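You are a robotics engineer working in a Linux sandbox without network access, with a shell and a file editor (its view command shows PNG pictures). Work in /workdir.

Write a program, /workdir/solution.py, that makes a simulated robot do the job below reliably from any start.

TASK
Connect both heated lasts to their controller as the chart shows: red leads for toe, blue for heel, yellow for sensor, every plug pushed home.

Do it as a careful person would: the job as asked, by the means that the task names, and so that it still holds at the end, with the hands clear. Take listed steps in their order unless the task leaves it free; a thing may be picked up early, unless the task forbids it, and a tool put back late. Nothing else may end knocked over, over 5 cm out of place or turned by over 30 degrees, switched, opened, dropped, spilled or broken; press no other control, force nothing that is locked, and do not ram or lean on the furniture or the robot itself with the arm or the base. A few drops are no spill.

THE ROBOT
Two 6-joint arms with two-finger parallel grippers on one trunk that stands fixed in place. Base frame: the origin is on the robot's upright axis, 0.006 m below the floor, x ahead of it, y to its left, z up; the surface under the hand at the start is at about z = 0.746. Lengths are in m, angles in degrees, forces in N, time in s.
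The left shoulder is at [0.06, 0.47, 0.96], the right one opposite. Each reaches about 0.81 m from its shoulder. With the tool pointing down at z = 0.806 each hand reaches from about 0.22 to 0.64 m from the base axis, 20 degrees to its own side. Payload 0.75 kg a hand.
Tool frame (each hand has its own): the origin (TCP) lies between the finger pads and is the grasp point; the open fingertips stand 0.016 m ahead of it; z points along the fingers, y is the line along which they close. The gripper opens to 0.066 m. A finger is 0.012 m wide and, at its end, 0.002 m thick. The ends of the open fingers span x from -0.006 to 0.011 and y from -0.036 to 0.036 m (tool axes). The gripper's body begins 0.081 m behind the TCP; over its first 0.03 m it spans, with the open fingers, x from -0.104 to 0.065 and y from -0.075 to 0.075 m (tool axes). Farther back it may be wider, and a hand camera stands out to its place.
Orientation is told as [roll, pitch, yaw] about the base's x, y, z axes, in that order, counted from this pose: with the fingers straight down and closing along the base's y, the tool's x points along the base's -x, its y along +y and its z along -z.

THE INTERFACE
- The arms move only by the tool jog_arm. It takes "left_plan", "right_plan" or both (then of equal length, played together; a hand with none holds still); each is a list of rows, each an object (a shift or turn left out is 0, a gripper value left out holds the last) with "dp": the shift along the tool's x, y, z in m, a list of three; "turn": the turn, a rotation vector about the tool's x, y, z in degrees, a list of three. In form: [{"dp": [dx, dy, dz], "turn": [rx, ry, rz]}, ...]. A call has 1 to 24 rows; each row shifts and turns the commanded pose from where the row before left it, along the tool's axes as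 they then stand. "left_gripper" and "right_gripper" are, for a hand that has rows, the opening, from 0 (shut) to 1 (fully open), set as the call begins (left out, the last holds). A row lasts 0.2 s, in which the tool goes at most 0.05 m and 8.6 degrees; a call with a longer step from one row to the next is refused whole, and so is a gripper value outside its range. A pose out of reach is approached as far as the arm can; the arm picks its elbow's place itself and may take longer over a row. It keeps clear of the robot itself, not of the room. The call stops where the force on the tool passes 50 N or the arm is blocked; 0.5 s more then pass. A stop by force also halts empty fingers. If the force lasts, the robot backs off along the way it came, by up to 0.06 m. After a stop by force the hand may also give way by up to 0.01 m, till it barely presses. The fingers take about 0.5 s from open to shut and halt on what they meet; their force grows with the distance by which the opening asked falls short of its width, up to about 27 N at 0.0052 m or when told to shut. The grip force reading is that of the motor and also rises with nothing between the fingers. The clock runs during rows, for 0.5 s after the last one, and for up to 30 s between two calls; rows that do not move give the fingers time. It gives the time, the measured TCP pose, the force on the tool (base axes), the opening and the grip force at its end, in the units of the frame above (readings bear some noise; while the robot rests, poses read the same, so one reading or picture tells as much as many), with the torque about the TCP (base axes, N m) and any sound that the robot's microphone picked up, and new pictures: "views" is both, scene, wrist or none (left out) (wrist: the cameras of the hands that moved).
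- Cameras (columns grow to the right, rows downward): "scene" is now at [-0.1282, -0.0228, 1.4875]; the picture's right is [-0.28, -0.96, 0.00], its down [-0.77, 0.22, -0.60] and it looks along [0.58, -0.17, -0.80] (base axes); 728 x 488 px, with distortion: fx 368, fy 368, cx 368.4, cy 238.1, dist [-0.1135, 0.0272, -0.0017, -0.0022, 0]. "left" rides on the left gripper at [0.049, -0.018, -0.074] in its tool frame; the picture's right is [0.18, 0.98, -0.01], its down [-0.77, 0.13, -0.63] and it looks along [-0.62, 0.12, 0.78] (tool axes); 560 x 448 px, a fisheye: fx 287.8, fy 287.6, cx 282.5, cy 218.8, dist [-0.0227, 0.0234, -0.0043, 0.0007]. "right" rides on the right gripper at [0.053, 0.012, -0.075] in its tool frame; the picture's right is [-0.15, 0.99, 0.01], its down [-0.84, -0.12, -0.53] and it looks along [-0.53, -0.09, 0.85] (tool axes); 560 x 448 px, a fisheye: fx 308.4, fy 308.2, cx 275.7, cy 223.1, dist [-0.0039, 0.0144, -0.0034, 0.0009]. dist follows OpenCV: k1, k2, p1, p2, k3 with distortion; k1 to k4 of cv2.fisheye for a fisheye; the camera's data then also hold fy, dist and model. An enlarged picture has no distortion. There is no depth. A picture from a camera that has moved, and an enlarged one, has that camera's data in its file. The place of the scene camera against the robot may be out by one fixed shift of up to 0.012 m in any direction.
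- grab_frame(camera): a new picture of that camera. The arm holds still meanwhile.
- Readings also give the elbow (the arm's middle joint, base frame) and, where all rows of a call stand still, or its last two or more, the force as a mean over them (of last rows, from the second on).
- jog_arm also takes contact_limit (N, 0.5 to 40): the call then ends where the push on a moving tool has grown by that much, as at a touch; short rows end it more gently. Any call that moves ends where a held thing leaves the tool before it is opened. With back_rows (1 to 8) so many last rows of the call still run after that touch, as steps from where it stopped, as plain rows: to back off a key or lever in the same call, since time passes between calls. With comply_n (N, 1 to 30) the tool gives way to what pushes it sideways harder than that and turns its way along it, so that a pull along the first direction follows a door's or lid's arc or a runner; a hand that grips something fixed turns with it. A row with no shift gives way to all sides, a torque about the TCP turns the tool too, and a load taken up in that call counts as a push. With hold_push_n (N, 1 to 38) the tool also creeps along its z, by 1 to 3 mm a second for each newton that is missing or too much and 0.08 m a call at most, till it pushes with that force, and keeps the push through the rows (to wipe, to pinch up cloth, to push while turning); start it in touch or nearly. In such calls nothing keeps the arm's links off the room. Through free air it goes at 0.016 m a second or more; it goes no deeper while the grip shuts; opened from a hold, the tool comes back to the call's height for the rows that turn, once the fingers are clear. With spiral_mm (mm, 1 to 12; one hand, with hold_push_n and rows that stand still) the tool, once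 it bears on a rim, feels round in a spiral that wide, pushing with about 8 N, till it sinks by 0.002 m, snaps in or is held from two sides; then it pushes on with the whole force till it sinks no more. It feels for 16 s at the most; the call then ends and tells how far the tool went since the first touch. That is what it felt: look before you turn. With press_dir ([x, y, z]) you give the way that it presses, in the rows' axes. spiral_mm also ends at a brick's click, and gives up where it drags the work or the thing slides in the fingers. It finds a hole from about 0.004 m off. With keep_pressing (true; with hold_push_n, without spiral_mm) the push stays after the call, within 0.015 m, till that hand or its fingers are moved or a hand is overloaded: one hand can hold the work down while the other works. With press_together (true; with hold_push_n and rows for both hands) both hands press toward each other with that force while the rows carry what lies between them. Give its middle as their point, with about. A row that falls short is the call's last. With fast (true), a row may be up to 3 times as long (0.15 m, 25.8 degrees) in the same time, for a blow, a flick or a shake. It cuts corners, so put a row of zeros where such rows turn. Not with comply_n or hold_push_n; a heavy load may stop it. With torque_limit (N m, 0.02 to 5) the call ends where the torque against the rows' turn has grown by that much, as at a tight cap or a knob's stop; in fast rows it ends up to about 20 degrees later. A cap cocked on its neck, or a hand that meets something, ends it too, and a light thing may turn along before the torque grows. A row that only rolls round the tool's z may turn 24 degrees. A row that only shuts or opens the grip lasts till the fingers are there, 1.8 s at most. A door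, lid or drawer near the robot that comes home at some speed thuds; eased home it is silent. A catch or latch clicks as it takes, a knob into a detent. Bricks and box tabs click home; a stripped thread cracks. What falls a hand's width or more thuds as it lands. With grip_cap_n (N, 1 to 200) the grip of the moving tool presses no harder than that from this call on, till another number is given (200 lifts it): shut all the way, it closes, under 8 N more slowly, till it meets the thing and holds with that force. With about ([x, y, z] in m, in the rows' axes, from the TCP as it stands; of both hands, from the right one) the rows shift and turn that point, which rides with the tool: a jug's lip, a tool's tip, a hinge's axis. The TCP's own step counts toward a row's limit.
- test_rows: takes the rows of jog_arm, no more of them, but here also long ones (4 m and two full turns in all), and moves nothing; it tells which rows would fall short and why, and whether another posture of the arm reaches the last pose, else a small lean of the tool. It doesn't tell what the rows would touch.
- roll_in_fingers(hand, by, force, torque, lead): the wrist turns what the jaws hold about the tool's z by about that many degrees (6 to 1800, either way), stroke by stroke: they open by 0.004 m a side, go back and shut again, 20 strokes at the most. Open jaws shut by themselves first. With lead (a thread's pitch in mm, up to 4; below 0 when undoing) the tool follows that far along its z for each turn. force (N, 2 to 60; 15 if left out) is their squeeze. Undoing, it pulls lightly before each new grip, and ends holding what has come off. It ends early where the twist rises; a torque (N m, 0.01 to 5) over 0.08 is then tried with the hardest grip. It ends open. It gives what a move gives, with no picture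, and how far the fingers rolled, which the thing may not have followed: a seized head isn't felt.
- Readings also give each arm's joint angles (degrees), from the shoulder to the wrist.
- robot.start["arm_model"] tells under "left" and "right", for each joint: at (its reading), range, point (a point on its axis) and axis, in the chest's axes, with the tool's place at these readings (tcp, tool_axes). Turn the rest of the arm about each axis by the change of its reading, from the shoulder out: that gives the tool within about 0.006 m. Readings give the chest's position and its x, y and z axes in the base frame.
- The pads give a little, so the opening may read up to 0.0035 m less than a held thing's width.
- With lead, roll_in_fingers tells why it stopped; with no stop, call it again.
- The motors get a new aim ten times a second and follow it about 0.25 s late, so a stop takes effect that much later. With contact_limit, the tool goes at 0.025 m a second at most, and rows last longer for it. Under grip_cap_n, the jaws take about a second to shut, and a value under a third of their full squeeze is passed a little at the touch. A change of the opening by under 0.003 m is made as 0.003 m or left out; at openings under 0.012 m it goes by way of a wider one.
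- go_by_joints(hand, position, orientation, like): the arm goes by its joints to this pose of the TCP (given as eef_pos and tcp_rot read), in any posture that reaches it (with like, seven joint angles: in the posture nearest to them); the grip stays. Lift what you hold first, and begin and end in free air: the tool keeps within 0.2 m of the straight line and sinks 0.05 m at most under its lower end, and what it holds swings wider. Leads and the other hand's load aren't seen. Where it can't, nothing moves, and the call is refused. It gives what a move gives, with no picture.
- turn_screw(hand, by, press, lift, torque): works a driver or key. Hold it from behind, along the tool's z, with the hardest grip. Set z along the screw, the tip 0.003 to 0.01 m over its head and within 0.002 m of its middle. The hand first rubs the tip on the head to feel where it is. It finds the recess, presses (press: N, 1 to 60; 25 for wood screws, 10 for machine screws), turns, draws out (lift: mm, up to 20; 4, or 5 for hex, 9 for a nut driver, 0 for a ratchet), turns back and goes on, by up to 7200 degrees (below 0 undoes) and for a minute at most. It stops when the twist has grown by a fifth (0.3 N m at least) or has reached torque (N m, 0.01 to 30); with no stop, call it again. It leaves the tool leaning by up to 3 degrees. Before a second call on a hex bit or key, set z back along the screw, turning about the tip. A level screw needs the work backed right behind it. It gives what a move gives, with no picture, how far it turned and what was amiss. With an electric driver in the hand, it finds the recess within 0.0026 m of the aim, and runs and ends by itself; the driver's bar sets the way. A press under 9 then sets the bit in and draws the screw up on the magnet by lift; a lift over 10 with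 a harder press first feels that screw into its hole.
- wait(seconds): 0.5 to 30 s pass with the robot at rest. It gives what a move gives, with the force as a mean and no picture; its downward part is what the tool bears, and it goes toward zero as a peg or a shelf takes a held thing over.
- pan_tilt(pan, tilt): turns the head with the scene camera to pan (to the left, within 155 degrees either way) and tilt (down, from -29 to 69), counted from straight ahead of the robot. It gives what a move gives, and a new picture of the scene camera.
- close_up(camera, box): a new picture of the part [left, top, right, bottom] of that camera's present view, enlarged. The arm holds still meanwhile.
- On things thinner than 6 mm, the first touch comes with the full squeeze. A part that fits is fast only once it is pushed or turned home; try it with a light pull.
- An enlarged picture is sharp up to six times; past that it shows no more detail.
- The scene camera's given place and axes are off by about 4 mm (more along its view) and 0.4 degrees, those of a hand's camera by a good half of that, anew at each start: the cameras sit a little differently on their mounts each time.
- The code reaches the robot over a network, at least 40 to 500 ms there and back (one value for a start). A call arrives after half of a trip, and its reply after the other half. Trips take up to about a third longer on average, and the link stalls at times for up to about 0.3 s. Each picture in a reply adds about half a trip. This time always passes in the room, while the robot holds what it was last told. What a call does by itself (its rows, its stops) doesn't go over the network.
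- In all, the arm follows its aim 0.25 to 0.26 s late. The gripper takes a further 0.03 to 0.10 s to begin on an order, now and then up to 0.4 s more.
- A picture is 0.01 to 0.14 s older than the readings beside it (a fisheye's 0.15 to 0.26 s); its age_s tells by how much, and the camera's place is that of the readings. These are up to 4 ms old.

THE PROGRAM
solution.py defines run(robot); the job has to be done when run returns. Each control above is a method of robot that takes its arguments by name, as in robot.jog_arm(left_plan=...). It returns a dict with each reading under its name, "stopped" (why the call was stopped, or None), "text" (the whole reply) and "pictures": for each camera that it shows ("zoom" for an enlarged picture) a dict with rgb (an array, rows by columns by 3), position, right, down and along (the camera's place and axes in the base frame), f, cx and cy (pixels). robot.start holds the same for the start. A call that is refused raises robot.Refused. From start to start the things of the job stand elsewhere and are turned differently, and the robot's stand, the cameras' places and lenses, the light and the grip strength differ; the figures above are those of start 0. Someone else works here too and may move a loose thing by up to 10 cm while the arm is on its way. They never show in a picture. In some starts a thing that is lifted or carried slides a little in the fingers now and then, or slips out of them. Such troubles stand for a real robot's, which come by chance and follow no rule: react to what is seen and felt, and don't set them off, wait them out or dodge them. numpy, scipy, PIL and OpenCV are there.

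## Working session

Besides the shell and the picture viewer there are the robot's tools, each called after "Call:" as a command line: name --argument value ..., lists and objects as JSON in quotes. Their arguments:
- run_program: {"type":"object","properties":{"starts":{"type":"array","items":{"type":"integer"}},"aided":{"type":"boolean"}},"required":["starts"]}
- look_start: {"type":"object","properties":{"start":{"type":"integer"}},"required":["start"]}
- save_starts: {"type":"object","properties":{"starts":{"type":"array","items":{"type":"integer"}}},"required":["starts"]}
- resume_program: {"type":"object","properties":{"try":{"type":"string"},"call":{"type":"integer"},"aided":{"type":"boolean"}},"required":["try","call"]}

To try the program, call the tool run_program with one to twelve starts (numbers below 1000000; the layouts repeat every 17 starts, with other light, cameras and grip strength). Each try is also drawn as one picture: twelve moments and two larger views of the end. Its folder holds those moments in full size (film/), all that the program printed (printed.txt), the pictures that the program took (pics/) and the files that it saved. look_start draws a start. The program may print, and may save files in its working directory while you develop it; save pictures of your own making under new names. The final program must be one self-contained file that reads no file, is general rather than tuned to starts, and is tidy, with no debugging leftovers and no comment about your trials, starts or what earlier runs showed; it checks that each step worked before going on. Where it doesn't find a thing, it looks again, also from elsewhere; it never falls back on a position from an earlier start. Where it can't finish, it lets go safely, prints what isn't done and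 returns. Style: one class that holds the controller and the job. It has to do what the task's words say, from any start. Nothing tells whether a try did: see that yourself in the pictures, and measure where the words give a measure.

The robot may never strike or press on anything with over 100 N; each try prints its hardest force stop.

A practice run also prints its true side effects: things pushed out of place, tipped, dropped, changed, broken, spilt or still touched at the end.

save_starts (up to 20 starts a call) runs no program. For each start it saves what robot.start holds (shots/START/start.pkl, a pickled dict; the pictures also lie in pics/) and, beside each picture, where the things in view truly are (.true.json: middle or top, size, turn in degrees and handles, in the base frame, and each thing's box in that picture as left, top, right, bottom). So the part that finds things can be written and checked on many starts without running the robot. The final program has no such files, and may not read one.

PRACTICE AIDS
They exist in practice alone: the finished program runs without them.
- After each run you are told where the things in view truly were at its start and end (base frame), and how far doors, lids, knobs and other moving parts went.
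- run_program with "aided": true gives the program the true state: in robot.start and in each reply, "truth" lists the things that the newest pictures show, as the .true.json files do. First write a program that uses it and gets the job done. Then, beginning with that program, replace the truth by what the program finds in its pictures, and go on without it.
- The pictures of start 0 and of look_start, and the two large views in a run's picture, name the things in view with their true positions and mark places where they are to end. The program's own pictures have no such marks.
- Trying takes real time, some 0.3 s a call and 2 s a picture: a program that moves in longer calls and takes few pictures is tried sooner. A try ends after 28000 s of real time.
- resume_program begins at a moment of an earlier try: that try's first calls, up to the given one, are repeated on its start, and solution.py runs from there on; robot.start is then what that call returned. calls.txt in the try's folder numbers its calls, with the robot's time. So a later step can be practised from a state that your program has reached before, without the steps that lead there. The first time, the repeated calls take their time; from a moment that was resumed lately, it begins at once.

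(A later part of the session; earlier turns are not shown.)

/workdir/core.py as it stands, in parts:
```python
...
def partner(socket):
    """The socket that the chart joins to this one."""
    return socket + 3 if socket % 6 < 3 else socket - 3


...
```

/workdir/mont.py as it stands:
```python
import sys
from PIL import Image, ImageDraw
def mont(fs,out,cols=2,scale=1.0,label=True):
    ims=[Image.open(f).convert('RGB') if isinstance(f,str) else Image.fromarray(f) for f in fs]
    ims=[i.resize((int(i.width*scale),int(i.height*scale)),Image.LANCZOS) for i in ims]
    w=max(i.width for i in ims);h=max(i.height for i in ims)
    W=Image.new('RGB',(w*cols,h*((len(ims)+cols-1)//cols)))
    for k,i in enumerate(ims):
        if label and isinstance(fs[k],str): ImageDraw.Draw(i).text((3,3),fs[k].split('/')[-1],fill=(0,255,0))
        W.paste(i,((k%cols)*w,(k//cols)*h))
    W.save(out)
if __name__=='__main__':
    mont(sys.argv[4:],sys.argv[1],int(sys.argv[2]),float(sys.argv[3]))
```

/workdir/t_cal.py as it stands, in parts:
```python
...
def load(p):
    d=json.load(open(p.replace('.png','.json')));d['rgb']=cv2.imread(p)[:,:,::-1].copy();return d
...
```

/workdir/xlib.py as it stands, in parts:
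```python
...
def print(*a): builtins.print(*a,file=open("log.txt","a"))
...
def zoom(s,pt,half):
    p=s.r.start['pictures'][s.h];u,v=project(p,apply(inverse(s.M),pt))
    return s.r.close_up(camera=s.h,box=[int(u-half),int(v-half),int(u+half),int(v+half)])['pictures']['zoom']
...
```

View /tmp/m.png

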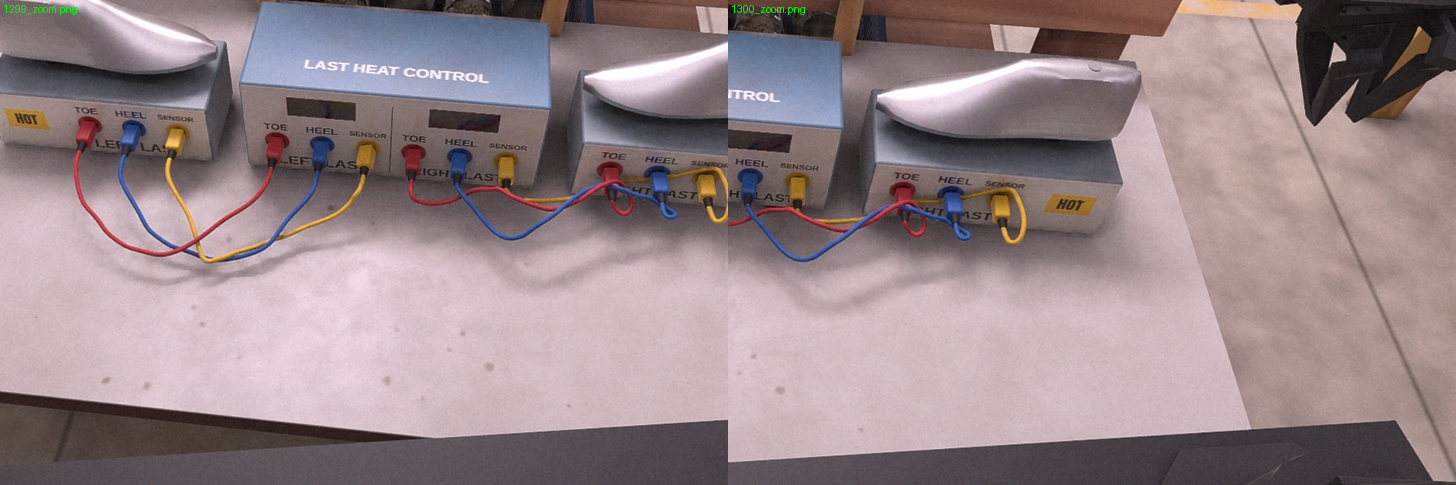

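Call:
run_program --starts '[346,349]'

```text
start 346: the program ran to its end; ended at 928 s after 434 calls; force stops 0; side effects: none; picture: runs/051_start346/film.png
truly, at the start (base frame, m): red lead middle [0.424, 0.158, 0.743]; red plug middle [0.375, 0.32, 0.744], turned -146.0 degrees; red plug middle [0.381, 0.012, 0.745], turned -136.0 degrees; blue lead middle [0.428, 0.153, 0.741]; blue plug middle [0.466, 0.321, 0.744], turned -75.0 degrees; blue plug middle [0.4, -0.018, 0.744], turned -149.0 degrees; yellow lead middle [0.482, 0.097, 0.741]; yellow plug middle [0.473, 0.271, 0.744], turned 120.0 degrees; yellow plug middle [0.479, -0.079, 0.744], turned -125.0 degrees; red lead middle [0.363, -0.237, 0.741]; red plug middle [0.412, -0.073, 0.744], turned -82.0 degrees; red plug middle [0.373, -0.406, 0.744], turned -65.0 degrees; blue lead middle [0.444, -0.329, 0.741]; blue plug middle [0.444, -0.158, 0.744], turned -36.0 degrees; blue plug middle [0.421, -0.502, 0.744], turned -171.0 degrees; yellow lead middle [0.33, -0.356, 0.741]
truly, at the end (base frame, m): red lead middle [0.457, 0.131, 0.766]; red plug middle [0.553, 0.21, 0.78], turned -51.0 degrees; red plug middle [0.519, 0.019, 0.78], turned 143.0 degrees; blue lead middle [0.448, 0.083, 0.767]; blue plug middle [0.544, 0.165, 0.78], turned -29.0 degrees; blue plug middle [0.51, -0.026, 0.78], turned 82.0 degrees; yellow lead middle [0.44, 0.036, 0.762]; yellow plug middle [0.538, 0.119, 0.78], turned -3.0 degrees; yellow plug middle [0.504, -0.072, 0.78], turned 81.0 degrees; red lead middle [0.398, -0.202, 0.76]; red plug middle [0.494, -0.117, 0.78], turned 16.0 degrees; red plug middle [0.458, -0.308, 0.78], turned 139.0 degrees; blue lead middle [0.393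, -0.233, 0.762]; blue plug middle [0.485, -0.162, 0.78], turned -74.0 degrees; blue plug middle [0.45, -0.353, 0.78], turned 151.0 degrees; yellow lead middle [0.379, -0.289, 0.767]
All twelve plugs are home.

start 349: the program ran to its end; ended at 734 s after 399 calls; force stops 0; side effects: none; picture: runs/051_start349/film.png
truly, at the start (base frame, m): red lead middle [0.36, 0.229, 0.753]; red plug middle [0.397, 0.391, 0.756], turned 163.0 degrees; red plug middle [0.34, 0.062, 0.757], turned -18.0 degrees; blue lead middle [0.518, 0.16, 0.751]; blue plug middle [0.514, 0.331, 0.754], turned -68.0 degrees; blue plug middle [0.517, -0.014, 0.754], turned -109.0 degrees; yellow lead middle [0.354, 0.18, 0.752]; yellow plug middle [0.344, 0.355, 0.755], turned -72.0 degrees; yellow plug middle [0.342, 0.004, 0.754], turned -91.0 degrees; red lead middle [0.359, -0.261, 0.752]; red plug middle [0.383, -0.091, 0.755], turned -79.0 degrees; red plug middle [0.328, -0.431, 0.754], turned -8.0 degrees; blue lead middle [0.383, -0.212, 0.757]; blue plug middle [0.47, -0.104, 0.755], turned -160.0 degrees; blue plug middle [0.44, -0.339, 0.755], turned -43.0 degrees; yellow lead middle [0.365, -0.3, 0.753]
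truly, at the end (base frame, m): red lead middle [0.451, 0.166, 0.777]; red plug middle [0.537, 0.255, 0.789], turned 85.0 degrees; red plug middle [0.524, 0.058, 0.789], turned 166.0 degrees; blue lead middle [0.448, 0.12, 0.775]; blue plug middle [0.534, 0.211, 0.789], turned -45.0 degrees; blue plug middle [0.521, 0.014, 0.79], turned 8.0 degrees; yellow lead middle [0.444, 0.074, 0.776]; yellow plug middle [0.533, 0.166, 0.789], turned 62.0 degrees; yellow plug middle [0.519, -0.031, 0.789], turned 90.0 degrees; red lead middle [0.43, -0.166, 0.775]; red plug middle [0.515, -0.076, 0.789], turned -7.0 degrees; red plug middle [0.502, -0.272, 0.789], turned 125.0 degrees; blue lead middle [0.426, -0.217, 0.773]; blue plug middle [0.512, -0.12, 0.789], turned 6.0 degrees; blue plug middle [0.498, -0.317, 0.789], turned 134.0 degrees; yellow lead middle [0.422, -0.258, 0.775]
All twelve plugs are home.
```

```bash
cd /workdir; cat > sv.py <<'E'
import json,glob,sys,cv2,numpy as np
R=sys.argv[1];a,b=map(int,sys.argv[2:4])
L=[p for p in sorted(glob.glob(R+'/pics/*zoom.json'),key=lambda p:int(p.split('/')[-1].split('_')[0])) if json.load(open(p))['position'][2]>1.3]
ims=[]
for p in L[1::3][a:b]:
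    im=cv2.imread(p[:-4]+'png')[110:440];im=cv2.resize(im,None,fx=.52,fy=.52,interpolation=cv2.INTER_AREA)
    cv2.putText(im,p.split('/')[-1][:-10],(2,165),0,.5,(0,255,0),1);ims.append(im)
while len(ims)%4: ims.append(ims[0]*0)
cv2.imwrite('/tmp/m.png',np.vstack([np.hstack(ims[i:i+4]) for i in range(0,len(ims),4)]))
E
python sv.py runs/049_start346 1 25
```

```text
(no output)
```

View /tmp/m.png

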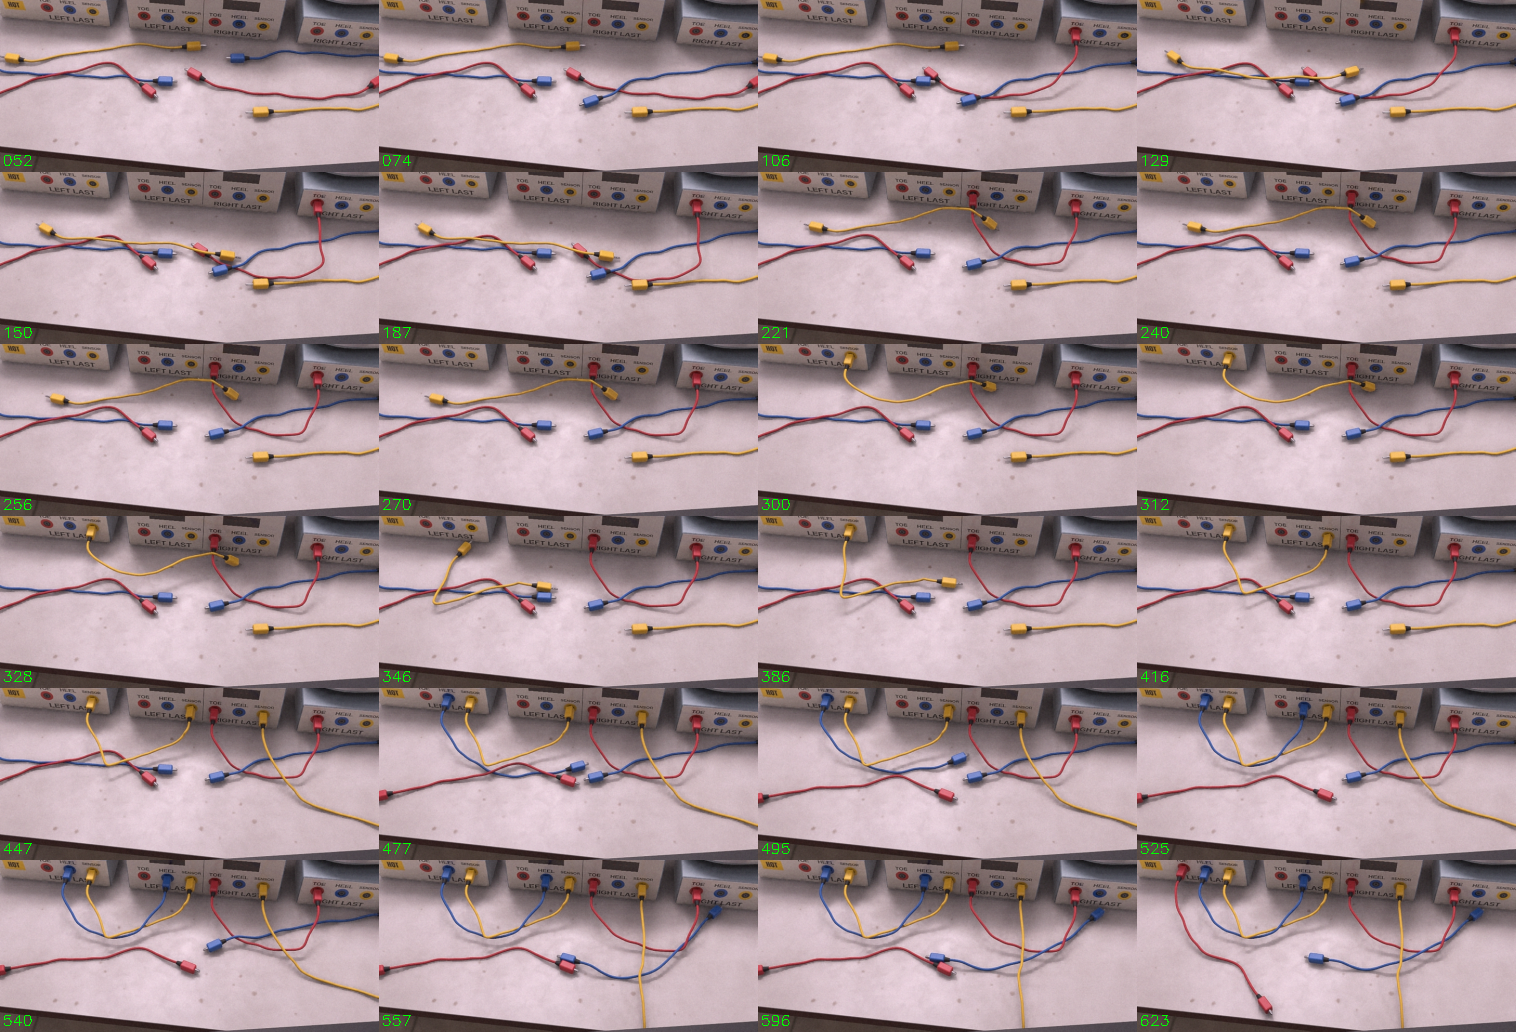

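```bash
cd /workdir; sed -i 's/L\[1::3\]\[a:b\]/L[int(sys.argv[4])::3][a:b]/; s/\[110:440\]/[130:488]/; s/(2,165)/(2,180)/' sv.py; python sv.py runs/049_start346 23 51 2
```

```text
(no output)
```

View /tmp/m.png

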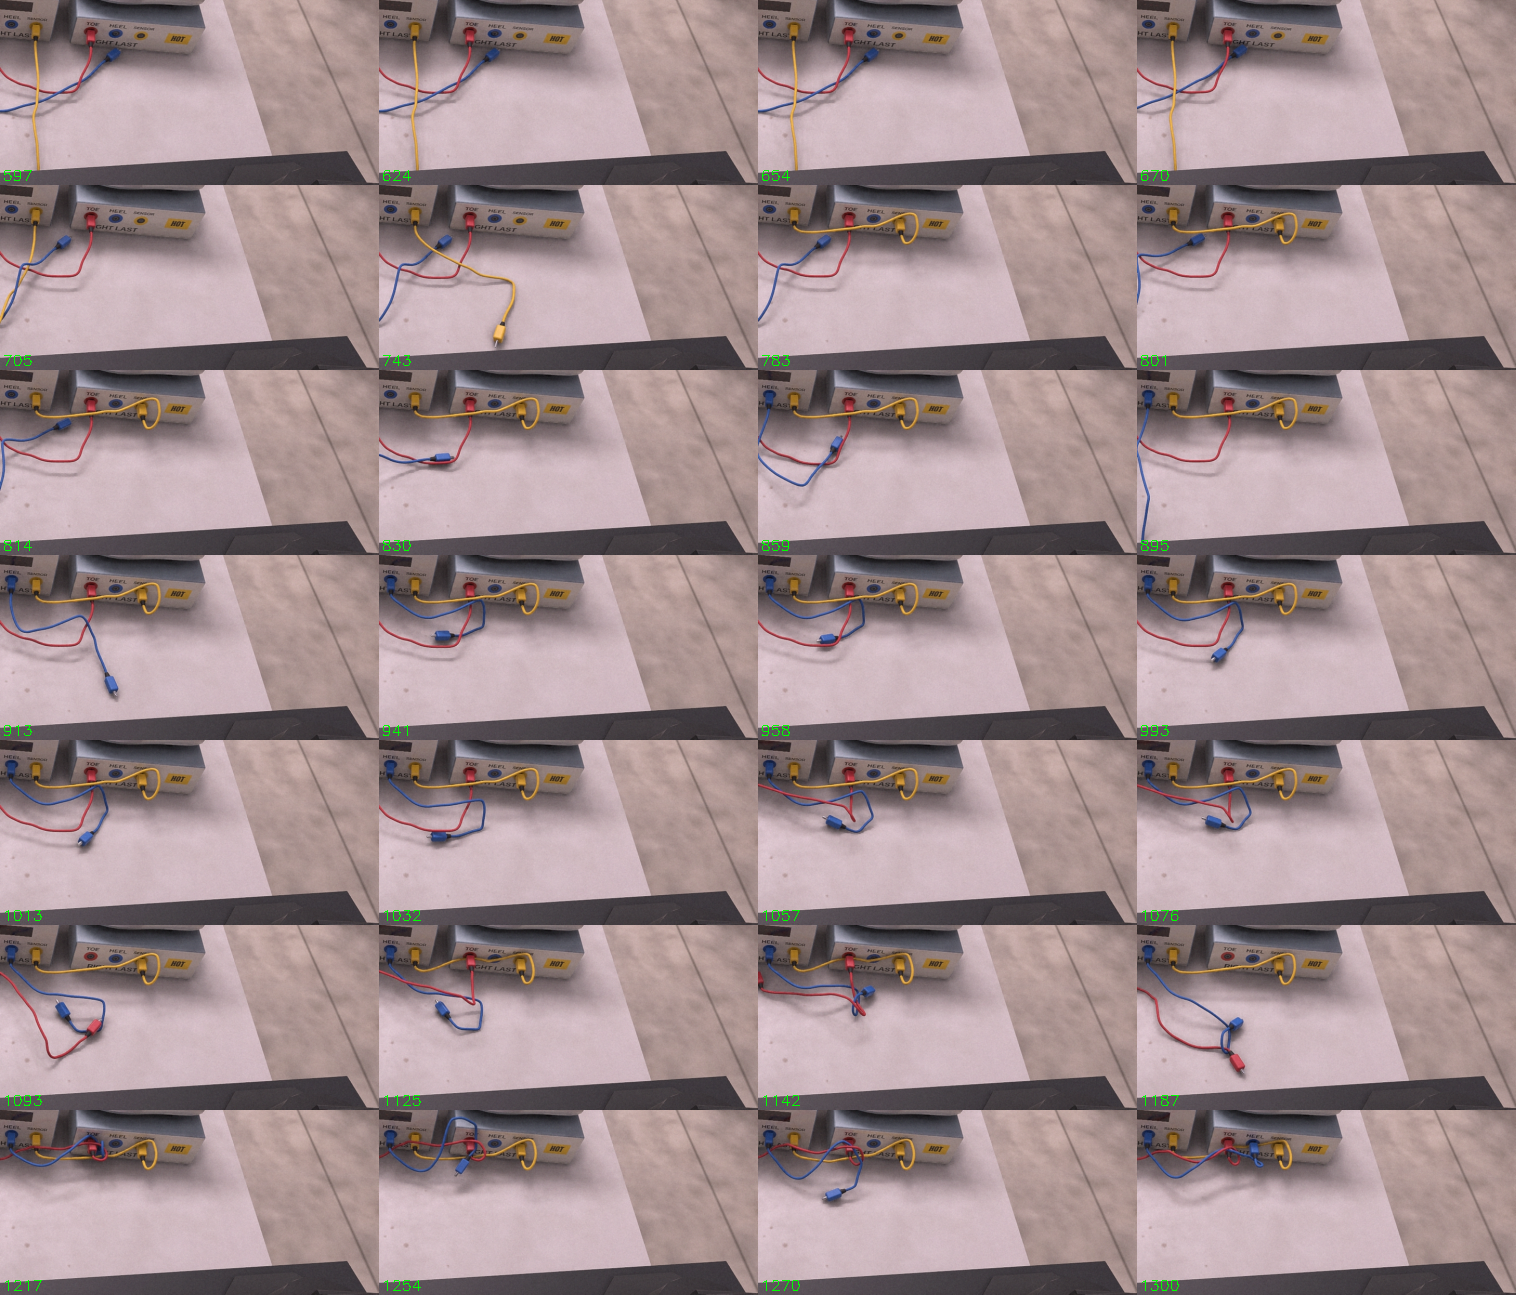

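```bash
cd /workdir; cp core.py v/core_v29.py; cat > an40.py <<'E'
import glob,pickle,numpy as np,re
from core import *
wrap=lambda a:(a+np.pi)%(2*np.pi)-np.pi
n=0;runs=0
for R in sorted(glob.glob('runs/0[34]*_start*')):
    S=sorted(glob.glob(R+'/s????.pkl'))
    if len(S)<10 or R[5:8] not in('034','041','043','046','047'): continue
    d=pickle.load(open(S[-1],'rb'));runs+=1
    for i,st in enumerate(d['tried']):
        if st.kind!='direct': continue
        n+=1
        v=st.handle[:3,3]-d['arms'][st.hand].shoulder;w=np.arctan2(v[1],v[0]);h=w+wrap(np.arctan2(st.handle[1,0],st.handle[0,0])-w)-np.arctan2(d['panel'][1,0],d['panel'][0,0])
        s=np.sign(st.socket-partner(st.socket))
        if h*s>np.radians(40): print(R[5:],i,len(d['tried']),st.hand,st.socket,round(np.degrees(h)),'2nd' if any(t.socket==partner(st.socket) and t.kind=='direct' for t in d['tried'][:i]) else '')
print(n,runs)
E
python an40.py; grep -h END runs/04[1367]_*/log.txt | awk '{print $7}' | sort -n | tr '\n' ' '; cat > solution.py <<'E'
def run(robot):
    print([l for l in robot.start['text'].splitlines() if not l.startswith(('left','right','chest'))])
E
awk '$4=="close_up"{c++; if(c==3){printf "%d(%ds) ",$1,$2}} $4!="close_up"{c=0}' runs/049_start346/calls.txt
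```

```text
034_start243 12 16 left 1 -227 
034_start260 7 16 left 1 -198 
041_start282 10 20 left 0 -226 
043_start295 18 19 right 10 82 2nd
046_start307 10 16 left 2 -230 
047_start324 15 20 left 2 -165 
047_start328 11 21 left 1 -231 2nd
047_start338 7 19 right 4 195 
047_start338 10 19 left 1 -237 2nd
732 60
9] 12 12 13 13 13 13 13 13 13 14 14 14 14 14 14 14 14 14 14 14 15 15 15 15 15 15 15 16 16 16 16 17 17 17 17 18 18 19 19 20 20 20 20 20 21 22 23 6(6s) 41(99s) 58(137s) 85(191s) 104(237s) 122(279s) 155(363s) 186(431s) 203(467s) 218(501s) 231(529s) 259(587s) 270(612s) 285(647s) 302(689s) 340(764s) 369(826s) 398(887s) 427(946s) 444(985s) 473(1046s) 488(1079s) 504(1117s) 541(1213s) 568(1270s) 597(1335s) 612(1372s) 646(1449s) 683(1550s) 722(1633s) 739(1672s) 752(1702s) 768(1742s) 796(1801s) 831(1883s) 849(1930s) 876(2002s) 893(2039s) 927(2120s) 946(2164s) 965(2210s) 990(2270s) 1008(2310s) 1025(2349s) 1056(2408s) 1073(2446s) 1117(2541s) 1147(2612s) 1183(2696s) 1199(2735s) 1229(2798s) 
```

Call:
resume_program --try "049_start346" --call 965

```text
start 346: the program ran to its end; ended at 2211 s after 0 calls; force stops 5, the hardest at 82 N; side effects: none; picture: runs/052_start346/film.png
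truly, at the start (base frame, m): red lead middle [0.424, 0.158, 0.743]; red plug middle [0.375, 0.32, 0.744], turned -146.0 degrees; red plug middle [0.381, 0.012, 0.745], turned -136.0 degrees; blue lead middle [0.428, 0.153, 0.741]; blue plug middle [0.466, 0.321, 0.744], turned -75.0 degrees; blue plug middle [0.4, -0.018, 0.744], turned -149.0 degrees; yellow lead middle [0.482, 0.097, 0.741]; yellow plug middle [0.473, 0.271, 0.744], turned 120.0 degrees; yellow plug middle [0.479, -0.079, 0.744], turned -125.0 degrees; red lead middle [0.363, -0.237, 0.741]; red plug middle [0.412, -0.073, 0.744], turned -82.0 degrees; red plug middle [0.373, -0.406, 0.744], turned -65.0 degrees; blue lead middle [0.444, -0.329, 0.741]; blue plug middle [0.444, -0.158, 0.744], turned -36.0 degrees; blue plug middle [0.421, -0.502, 0.744], turned -171.0 degrees; yellow lead middle [0.33, -0.356, 0.741]
truly, at the end (base frame, m): red lead middle [0.456, 0.131, 0.769]; red plug middle [0.553, 0.21, 0.78], turned -50.0 degrees; red plug middle [0.519, 0.019, 0.78], turned 146.0 degrees; blue lead middle [0.449, 0.083, 0.763]; blue plug middle [0.545, 0.165, 0.78], turned -16.0 degrees; blue plug middle [0.51, -0.026, 0.78], turned 150.0 degrees; yellow lead middle [0.446, 0.043, 0.764]; yellow plug middle [0.539, 0.119, 0.78], turned -2.0 degrees; yellow plug middle [0.504, -0.072, 0.78], turned 80.0 degrees; red lead middle [0.395, -0.205, 0.767]; red plug middle [0.493, -0.117, 0.78], turned -68.0 degrees; red plug middle [0.457, -0.308, 0.78], turned -157.0 degrees; blue lead middle [0.399, -0.254, 0.766]; blue plug middle [0.485, -0.162, 0.78], turned 79.0 degrees; blue plug middle [0.354, -0.233, 0.747], turned 95.0 degrees; yellow lead middle [0.43, -0.332, 0.793]
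['2.40 times; it has an f, cx and cy of its own']
```

```bash
cd /workdir; awk '{d=$2-p;p=$2; k=substr($4,1,2); if(k=="cl"){c++; printf "C"; if(c==3) printf "\n%d: ",$1} else {c=0; if(k=="jo") printf " %.1f",d; else printf " %s",k}}' runs/049_start346/calls.txt | head -42
```

```text
 go go paCCC
6:  5.3 gr 3.7 gr 4.5 gr 3.7 gr 5.3 gr 4.1 gr 5.4 go 4.6 gr 3.5 gr 4.7 gr 5.3 gr 3.9 gr 5.7 5.0 5.0 gr 5.6 5.1 5.0 goCCC
41:  7.7C 2.8C 2.5 1.8 2.8C 4.2 2.6 1.8 3.2 5.7 goCCC
58:  7.9C 2.7C 2.5 1.8 2.8C 4.7C 2.3 2.2C 2.4 2.2 2.2 1.6 1.6 1.6 1.8 1.9 3.2 4.7 goCCC
85:  7.6 4.2C 2.8C 2.5 2.2 2.8C 4.3 2.6 1.8 3.2 4.6 4.2 goCCC
104:  7.6C 3.2 1.8 2.6 3.5 2.6 1.8 3.2 1.8 2.2 2.0 1.8 5.2 goCCC
122:  6.4 gr 5.5 go 4.0 gr 4.3 go 5.4 gr 5.7 go 5.1 gr 5.3 go 3.5 gr 3.7 go 6.8C 3.2 1.8 1.8 3.2 1.8 1.8 5.3 goCCC
155:  6.4 gr 5.7 go 6.5C 2.8C 2.7 2.2 2.7C 4.5C 2.6 2.2C 2.7 2.2 2.2 1.6 1.6 1.9 1.8 1.7 3.3 5.7 goCCC
186:  6.6 2.7C 2.5 2.5 1.8 1.6 1.6 1.6 1.8 1.8 3.3 5.7 goCCC
203:  6.7 4.2C 2.7C 2.6 1.1 1.7 3.2 4.8 4.4 goCCC
218:  8.0C 2.4C 2.7 1.8 1.9 3.2 5.5 goCCC
231:  7.2C 2.7C 2.6 2.2 1.8 2.8C 5.7C 2.6 2.2C 2.3 2.2 2.3 1.6 1.6 1.6 1.8 1.8 3.2 5.6 goCCC
259:  7.7C 2.6C 2.9 4.7 4.5 goCCC
270:  6.3 4.0C 3.0 1.8 2.0 3.2 1.8 1.7 4.4 4.0 goCCC
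285:  7.1 4.0C 3.1 1.9 2.4 4.1 2.9 1.8 3.2 1.8 1.9 5.5 goCCC
302:  8.3C 2.7C 2.6 1.8 2.8C 3.9C 2.6 2.2C 2.4 2.2 2.2 1.6 1.8 2.4 2.4C 2.6 2.2C 2.6 2.2 2.4 1.6 1.6 1.6 1.8 1.8 3.2 5.6 goCCC
340:  6.1 4.2C 3.0C 2.6 1.8 2.8C 6.2C 2.5 2.2C 2.3 2.2 2.3 1.5 1.8 1.5 1.9 1.7 3.2 4.6 4.2 goCCC
369:  7.5C 2.8C 2.5 1.8 2.8C 5.1 4.6C 2.4 2.2C 2.3 2.3 2.2 1.6 1.6 1.6 1.6 1.8 1.8 3.2 5.2 goCCC
398:  6.7C 2.7C 2.4 2.4 2.1 1.9 2.8C 5.3C 2.6 2.2C 2.4 2.3 2.2 1.6 1.6 1.6 1.8 1.8 3.2 5.5 goCCC
427:  7.7C 2.8C 2.6 1.8 2.8C 4.2 2.6 1.8 3.3 6.0 goCCC
444:  5.7 4.3C 2.9C 2.6 1.8 2.8C 5.3C 2.5 2.2C 2.4 2.2 2.3 1.5 1.6 1.9 1.8 1.8 3.2 4.5 4.0 goCCC
473:  7.8C 2.8C 2.3 2.4 2.4 1.8 1.8 3.2 5.7 goCCC
488:  7.4C 3.2 1.8 2.8 4.0 2.6 1.8 3.2 1.8 1.8 5.5 goCCC
504:  6.0 gr 5.2 go 4.3 gr 4.5 go 5.6 gr 5.8 go 5.3 gr 5.5 go 3.7 gr 3.9 go 7.3C 2.8C 2.6 2.2 6.4 1.1 1.8 1.8 1.5 3.2 5.3 goCCC
541:  8.1C 2.8C 2.6 1.8 2.8C 4.8 4.2C 2.6 2.2C 2.3 2.2 2.2 1.6 1.6 1.9 1.8 3.2 5.3 goCCC
568:  6.0 4.4C 2.6C 2.5 1.8 2.8C 5.6 5.2C 2.6 2.2C 2.4 2.2 2.2 1.6 1.6 1.8 1.8 3.3 4.4 4.0 goCCC
597:  7.4 4.6C 2.7C 2.6 2.0 2.2 3.2 5.2 4.6 goCCC
612:  7.3C 3.1 1.9 2.8 4.3 2.7 1.8 3.2 1.8 2.0 2.0 2.0 2.0 2.2 2.0 2.0 2.0 2.2 2.1 2.0 2.0 2.2 2.0 2.1 2.0 1.9 2.0 2.1 6.1 goCCC
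646:  6.7 gr 5.9 go 4.4 gr 4.5 go 5.7 gr 5.9 go 5.2 gr 5.4 go 3.7 gr 3.9 go 6.1 4.2C 3.1 1.8 2.8 5.3 2.6 1.8 3.2 1.8 1.8 5.9 goCCC
683:  6.8 4.2C 2.7C 2.6 1.8 2.8C 5.3 4.6 4.7C 2.6 2.2C 2.4 2.2 2.4 2.2C 2.5 2.2C 2.4 2.2 2.2 1.6 1.6 1.6 1.6 1.8 1.8 3.1 4.9 goCCC
722:  6.9 4.4C 2.7C 2.4 2.4 2.2 1.8 1.8 3.2 4.5 4.0 goCCC
739:  7.6C 3.2 1.7 1.9 3.2 1.8 1.8 5.6 goCCC
752:  8.3C 3.2 1.8 2.6 4.8 2.6 1.8 3.2 1.9 1.8 6.0 goCCC
768:  6.9 4.2C 2.7C 2.6 1.8 2.8C 5.0C 2.6 2.2C 2.3 2.3 2.2 1.6 1.6 1.6 1.8 1.8 3.2 5.5 goCCC
796:  8.0 2.6C 2.6 2.2 1.8 1.6 1.6 1.6 1.6 1.8 5.8 4.3 4.0 4.2 5.6C 2.4 2.2C 2.4 2.3 2.1 1.6 1.7 1.6 1.5 2.0 1.6 3.2 5.6 goCCC
831:  6.7 4.4C 3.2 1.8 2.8 5.0 2.6 1.8 3.2 1.9 1.7 4.6 4.0 goCCC
849:  7.5 4.8C 2.8C 2.5 1.8 2.8C 6.0 5.2 5.2C 3.4 3.0C 3.2 3.2 3.8 2.9 1.8 3.2 5.7 goCCC
876:  7.3C 2.9C 2.7 1.8 2.8C 3.8 2.6 1.8 3.2 5.3 goCCC
893:  7.6 2.7C 2.6 2.2 1.8 1.6 1.6 1.6 1.9 5.7 4.4 3.9 4.0 5.6C 2.4 2.2C 2.4 2.2 2.1 1.6 1.6 1.6 1.7 1.8 1.8 3.2 5.7 goCCC
927:  6.6 4.2C 2.8C 2.6 1.9 2.8C 3.6 2.6 1.8 3.2 4.8 4.3 goCCC
946:  6.4 4.2C 2.8C 2.6 1.8 2.8C 4.5 2.7 1.8 3.2 5.2 4.6 goCCC
965:  7.2C 2.8C 2.6 1.8 2.8C 5.5 4.8C 3.1 3.0C 3.2 3.1 3.9 2.8 1.8 3.3 4.9 goCCC
```

Call:
resume_program --try "049_start346" --call 683

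```text
start 346: the program ran to its end; ended at 1550 s after 0 calls; force stops 5, the hardest at 82 N; side effects: none; picture: runs/053_start346/film.png
truly, at the start (base frame, m): red lead middle [0.424, 0.158, 0.743]; red plug middle [0.375, 0.32, 0.744], turned -146.0 degrees; red plug middle [0.381, 0.012, 0.745], turned -136.0 degrees; blue lead middle [0.428, 0.153, 0.741]; blue plug middle [0.466, 0.321, 0.744], turned -75.0 degrees; blue plug middle [0.4, -0.018, 0.744], turned -149.0 degrees; yellow lead middle [0.482, 0.097, 0.741]; yellow plug middle [0.473, 0.271, 0.744], turned 120.0 degrees; yellow plug middle [0.479, -0.079, 0.744], turned -125.0 degrees; red lead middle [0.363, -0.237, 0.741]; red plug middle [0.412, -0.073, 0.744], turned -82.0 degrees; red plug middle [0.373, -0.406, 0.744], turned -65.0 degrees; blue lead middle [0.444, -0.329, 0.741]; blue plug middle [0.444, -0.158, 0.744], turned -36.0 degrees; blue plug middle [0.421, -0.502, 0.744], turned -171.0 degrees; yellow lead middle [0.33, -0.356, 0.741]
truly, at the end (base frame, m): red lead middle [0.456, 0.131, 0.769]; red plug middle [0.553, 0.21, 0.78], turned -50.0 degrees; red plug middle [0.519, 0.019, 0.78], turned 148.0 degrees; blue lead middle [0.449, 0.083, 0.764]; blue plug middle [0.545, 0.165, 0.78], turned -17.0 degrees; blue plug middle [0.51, -0.026, 0.78], turned 151.0 degrees; yellow lead middle [0.446, 0.043, 0.765]; yellow plug middle [0.539, 0.119, 0.78], turned -4.0 degrees; yellow plug middle [0.504, -0.072, 0.78], turned 80.0 degrees; red lead middle [0.397, -0.203, 0.762]; red plug middle [0.493, -0.117, 0.78], turned -68.0 degrees; red plug middle [0.457, -0.307, 0.78], turned -160.0 degrees; blue lead middle [0.342, -0.146, 0.755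]; blue plug middle [0.321, -0.016, 0.746], turned 161.0 degrees; blue plug middle [0.443, -0.263, 0.744], turned 36.0 degrees; yellow lead middle [0.362, -0.295, 0.756]
['2.40 times; it has an f, cx and cy of its own']
```

```bash
cd /workdir; sed -n '204,213p;260,267p;525,537p' runs/049_start346/calls.txt | tr '\n' ';'; cd runs/049_start346/pics; ls *zoom.png | sort -n | awk -F_ '($1>222&&$1<239)||($1>301&&$1<311)||($1>558&&$1<595)' > /tmp/l.txt; cat /tmp/l.txt; python /workdir/mont.py /tmp/m.png 3 0.7 $(cat /tmp/l.txt); for f in $(cat /tmp/l.txt); do python -c "
import json;d=json.load(open('${f%png}json'));print(d['position'],d['along'])"; done
```

```text
204 474.0 s jog_arm;205 478.2 s jog_arm;206 478.5 s close_up;207 481.2 s jog_arm;208 481.5 s close_up;209 484.1 s jog_arm;210 485.2 s jog_arm;211 486.9 s jog_arm;212 490.1 s jog_arm;213 494.9 s jog_arm;260 594.9 s jog_arm;261 595.2 s close_up;262 597.8 s jog_arm;263 598.1 s close_up;264 601.0 s jog_arm;265 605.7 s jog_arm;266 610.2 s jog_arm;267 611.3 s go_by_joints;525 1181.5 s jog_arm;526 1181.8 s close_up;527 1184.6 s jog_arm;528 1184.9 s close_up;529 1187.5 s jog_arm;530 1189.7 s jog_arm;531 1196.1 s jog_arm;532 1197.2 s jog_arm;533 1199.0 s jog_arm;534 1200.8 s jog_arm;535 1202.3 s jog_arm;536 1205.5 s jog_arm;537 1210.8 s jog_arm;226_zoom.png
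303_zoom.png
305_zoom.png
581_zoom.png
583_zoom.png
[0.3907, -0.0851, 0.8569] [0.8924, -0.2958, -0.341]
[0.383, -0.1916, 0.8402] [0.7086, 0.5879, -0.3903]
[0.391, -0.1855, 0.8277] [0.7115, 0.584, -0.3908]
[0.3758, -0.2765, 0.8235] [0.5696, -0.7934, -0.215]
[0.3822, -0.2698, 0.7972] [0.5152, -0.8293, -0.2165]
```

View /tmp/m.png

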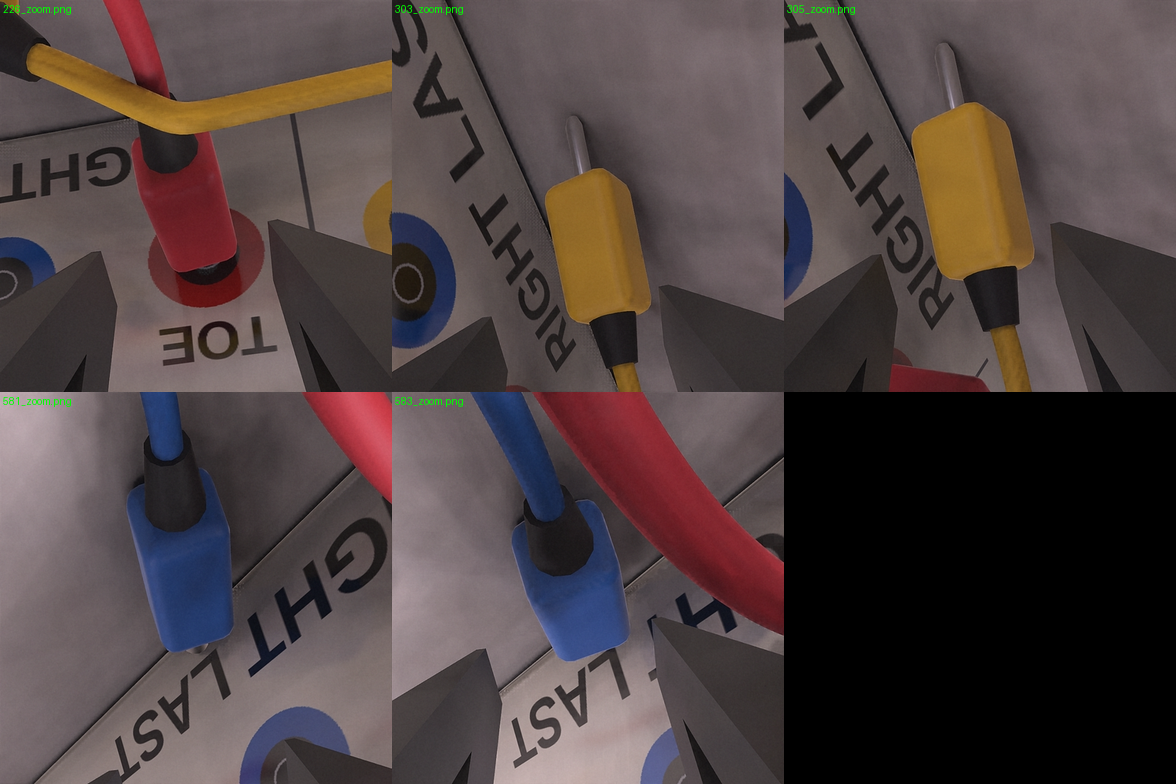

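```bash
cd /workdir; cat > solution.py <<'E'
def run(robot):
    print(robot.start['text'])
E
```

```text
(no output)
```

Call:
resume_program --try "049_start346" --call 532

```text
start 346: the program ran to its end; ended at 1197 s after 0 calls; force stops 5, the hardest at 82 N; side effects: wj right heel lead b is still touched; wj right toe lead b is still touched; wj right toe lead is still touched; picture: runs/054_start346/film.png
truly, at the start (base frame, m): red lead middle [0.424, 0.158, 0.743]; red plug middle [0.375, 0.32, 0.744], turned -146.0 degrees; red plug middle [0.381, 0.012, 0.745], turned -136.0 degrees; blue lead middle [0.428, 0.153, 0.741]; blue plug middle [0.466, 0.321, 0.744], turned -75.0 degrees; blue plug middle [0.4, -0.018, 0.744], turned -149.0 degrees; yellow lead middle [0.482, 0.097, 0.741]; yellow plug middle [0.473, 0.271, 0.744], turned 120.0 degrees; yellow plug middle [0.479, -0.079, 0.744], turned -125.0 degrees; red lead middle [0.363, -0.237, 0.741]; red plug middle [0.412, -0.073, 0.744], turned -82.0 degrees; red plug middle [0.373, -0.406, 0.744], turned -65.0 degrees; blue lead middle [0.444, -0.329, 0.741]; blue plug middle [0.444, -0.158, 0.744], turned -36.0 degrees; blue plug middle [0.421, -0.502, 0.744], turned -171.0 degrees; yellow lead middle [0.33, -0.356, 0.741]
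truly, at the end (base frame, m): red lead middle [0.374, 0.106, 0.741]; red plug middle [0.356, 0.277, 0.744], turned -5.0 degrees; red plug middle [0.338, -0.054, 0.744], turned 158.0 degrees; blue lead middle [0.449, 0.083, 0.764]; blue plug middle [0.545, 0.165, 0.78], turned -17.0 degrees; blue plug middle [0.51, -0.026, 0.78], turned 151.0 degrees; yellow lead middle [0.446, 0.043, 0.766]; yellow plug middle [0.539, 0.119, 0.78], turned -8.0 degrees; yellow plug middle [0.504, -0.072, 0.78], turned 80.0 degrees; red lead middle [0.397, -0.202, 0.762]; red plug middle [0.493, -0.117, 0.78], turned -72.0 degrees; red plug middle [0.457, -0.307, 0.779], turned -175.0 degrees; blue lead middle [0.367, -0.201, 0.748]; blue plug middle [0.36, -0.042, 0.746], turned 164.0 degrees; blue plug middle [0.449, -0.348, 0.745], turned 28.0 degrees; yellow lead middle [0.308, -0.182, 0.756]
clock: 1197.2
left_eef_pos: [0.2986, 0.4992, 1.0571]
left_tcp_rot: [0.0, 0.6, -0.2]
left_force: [-0.6, -1.0, 0.1]
left_mean force: [-0.05, -1.53, 0.89]
left_wrist_torque: [0.1, -0.04, 0.0]
left_opening: 0.0659
left_grasp_force: 0.1
left_joint angles: [-6.9, -22.1, 0.0, 112.8, 0.0, 89.9, -7.2]
left_elbow: [0.003, 0.463, 1.26]
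right_eef_pos: [0.4293, -0.3409, 0.7646]
right_tcp_rot: [16.9, -38.8, -64.2]
right_force: [2.7, 2.0, 5.7]
right_mean force: [-23.52, -5.74, 30.12]
right_wrist_torque: [0.16, -0.11, 0.27]
right_opening: 0.023
right_grasp_force: 0.0
right_joint angles: [38.6, 31.7, 0.0, 122.5, -73.7, 42.4, 160.9]
right_elbow: [0.223, -0.3399, 1.1839]
right joints allow a turn about the tool's z of: [10.0, -330.0]
chest position: [-0.0003, -0.0001, 0.96]
chest axes: [[1.0, 0.0, 0.0004], [0.0, 1.0, 0.0], [-0.0004, 0.0, 1.0]]
head pan, tilt: [-4.1, 50.0]
stops so far: 5, the hardest at 82 N
stopped in row 1 (right hand): the force on the tool passed its limit at 58 N (the readings are from after the stop); the commanded pose is now the measured one
```

```bash
cd /workdir; cat > solution.py <<'E'
def run(robot):
    print('\n'.join(l for l in robot.start['text'].splitlines() if l.startswith(('stop','heard')) or 'force' in l or 'eef' in l or 'rot' in l or 'opening' in l))
E
```

```text
(no output)
```

Call:
resume_program --try "049_start346" --call 210

```text
start 346: the program ran to its end; ended at 485 s after 0 calls; force stops 2, the hardest at 50 N; side effects: wj right heel lead b is still touched; picture: runs/055_start346/film.png
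truly, at the start (base frame, m): red lead middle [0.424, 0.158, 0.743]; red plug middle [0.375, 0.32, 0.744], turned -146.0 degrees; red plug middle [0.381, 0.012, 0.745], turned -136.0 degrees; blue lead middle [0.428, 0.153, 0.741]; blue plug middle [0.466, 0.321, 0.744], turned -75.0 degrees; blue plug middle [0.4, -0.018, 0.744], turned -149.0 degrees; yellow lead middle [0.482, 0.097, 0.741]; yellow plug middle [0.473, 0.271, 0.744], turned 120.0 degrees; yellow plug middle [0.479, -0.079, 0.744], turned -125.0 degrees; red lead middle [0.363, -0.237, 0.741]; red plug middle [0.412, -0.073, 0.744], turned -82.0 degrees; red plug middle [0.373, -0.406, 0.744], turned -65.0 degrees; blue lead middle [0.444, -0.329, 0.741]; blue plug middle [0.444, -0.158, 0.744], turned -36.0 degrees; blue plug middle [0.421, -0.502, 0.744], turned -171.0 degrees; yellow lead middle [0.33, -0.356, 0.741]
truly, at the end (base frame, m): red lead middle [0.424, 0.158, 0.743]; red plug middle [0.375, 0.32, 0.744], turned -153.0 degrees; red plug middle [0.381, 0.012, 0.745], turned -136.0 degrees; blue lead middle [0.428, 0.153, 0.741]; blue plug middle [0.466, 0.321, 0.744], turned -77.0 degrees; blue plug middle [0.4, -0.018, 0.745], turned -97.0 degrees; yellow lead middle [0.472, 0.013, 0.758]; yellow plug middle [0.475, 0.186, 0.744], turned 37.0 degrees; yellow plug middle [0.457, -0.148, 0.754], turned -140.0 degrees; red lead middle [0.4, -0.204, 0.757]; red plug middle [0.493, -0.117, 0.779], turned -55.0 degrees; red plug middle [0.458, -0.308, 0.78], turned 120.0 degrees; blue lead middle [0.419, -0.276, 0.741]; blue plug middle [0.377, -0.11, 0.745], turned -83.0 degrees; blue plug middle [0.437, -0.449, 0.744], turned -166.0 degrees; yellow lead middle [0.33, -0.356,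 0.741]
left_eef_pos: [0.2998, 0.4991, 1.0574]
left_tcp_rot: [0.0, 0.5, -0.1]
left_force: [2.2, -0.8, 1.5]
left_mean force: [1.82, -0.37, 1.02]
left_opening: 0.0659
left_grasp_force: 0.1
right_eef_pos: [0.4159, -0.4419, 0.7631]
right_tcp_rot: [-34.0, 10.5, 85.4]
right_force: [1.0, -0.2, -1.0]
right_mean force: [-6.93, 0.31, 8.1]
right_opening: 0.0
right_grasp_force: 22.9
stops so far: 2, the hardest at 50 N
stopped in row 1 (right hand): the force on the tool passed its limit at 50 N (the readings are from after the stop); the commanded pose is now the measured one
```

Call:
resume_program --try "049_start346" --call 531

```text
start 346: the program ran to its end; ended at 1196 s after 0 calls; force stops 3, the hardest at 82 N; side effects: wj right heel lead b is still touched; wj right toe lead b is still touched; wj right toe lead is still touched; picture: runs/056_start346/film.png
truly, at the start (base frame, m): red lead middle [0.424, 0.158, 0.743]; red plug middle [0.375, 0.32, 0.744], turned -146.0 degrees; red plug middle [0.381, 0.012, 0.745], turned -136.0 degrees; blue lead middle [0.428, 0.153, 0.741]; blue plug middle [0.466, 0.321, 0.744], turned -75.0 degrees; blue plug middle [0.4, -0.018, 0.744], turned -149.0 degrees; yellow lead middle [0.482, 0.097, 0.741]; yellow plug middle [0.473, 0.271, 0.744], turned 120.0 degrees; yellow plug middle [0.479, -0.079, 0.744], turned -125.0 degrees; red lead middle [0.363, -0.237, 0.741]; red plug middle [0.412, -0.073, 0.744], turned -82.0 degrees; red plug middle [0.373, -0.406, 0.744], turned -65.0 degrees; blue lead middle [0.444, -0.329, 0.741]; blue plug middle [0.444, -0.158, 0.744], turned -36.0 degrees; blue plug middle [0.421, -0.502, 0.744], turned -171.0 degrees; yellow lead middle [0.33,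 -0.356, 0.741]
truly, at the end (base frame, m): red lead middle [0.374, 0.106, 0.741]; red plug middle [0.356, 0.277, 0.744], turned 15.0 degrees; red plug middle [0.338, -0.054, 0.744], turned 160.0 degrees; blue lead middle [0.449, 0.083, 0.764]; blue plug middle [0.545, 0.165, 0.78], turned -17.0 degrees; blue plug middle [0.51, -0.026, 0.78], turned 151.0 degrees; yellow lead middle [0.446, 0.043, 0.766]; yellow plug middle [0.539, 0.119, 0.78], turned -8.0 degrees; yellow plug middle [0.504, -0.072, 0.78], turned 80.0 degrees; red lead middle [0.397, -0.203, 0.761]; red plug middle [0.493, -0.117, 0.78], turned -72.0 degrees; red plug middle [0.457, -0.307, 0.779], turned -176.0 degrees; blue lead middle [0.365, -0.202, 0.748]; blue plug middle [0.36, -0.043, 0.746], turned 163.0 degrees; blue plug middle [0.449, -0.348, 0.744], turned 30.0 degrees; yellow lead middle [0.308, -0.182, 0.756]
left_eef_pos: [0.299, 0.4991, 1.0571]
left_tcp_rot: [0.0, 0.5, -0.2]
left_force: [0.5, -2.0, 1.4]
left_mean force: [-0.19, -1.5, 1.03]
left_opening: 0.0659
left_grasp_force: 0.1
right_eef_pos: [0.4344, -0.3368, 0.7648]
right_tcp_rot: [17.7, -38.0, -63.9]
right_force: [-16.9, -3.3, 26.3]
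right_mean force: [-18.16, -3.77, 27.25]
right_opening: 0.009
right_grasp_force: 29.2
stops so far: 4, the hardest at 82 N
```

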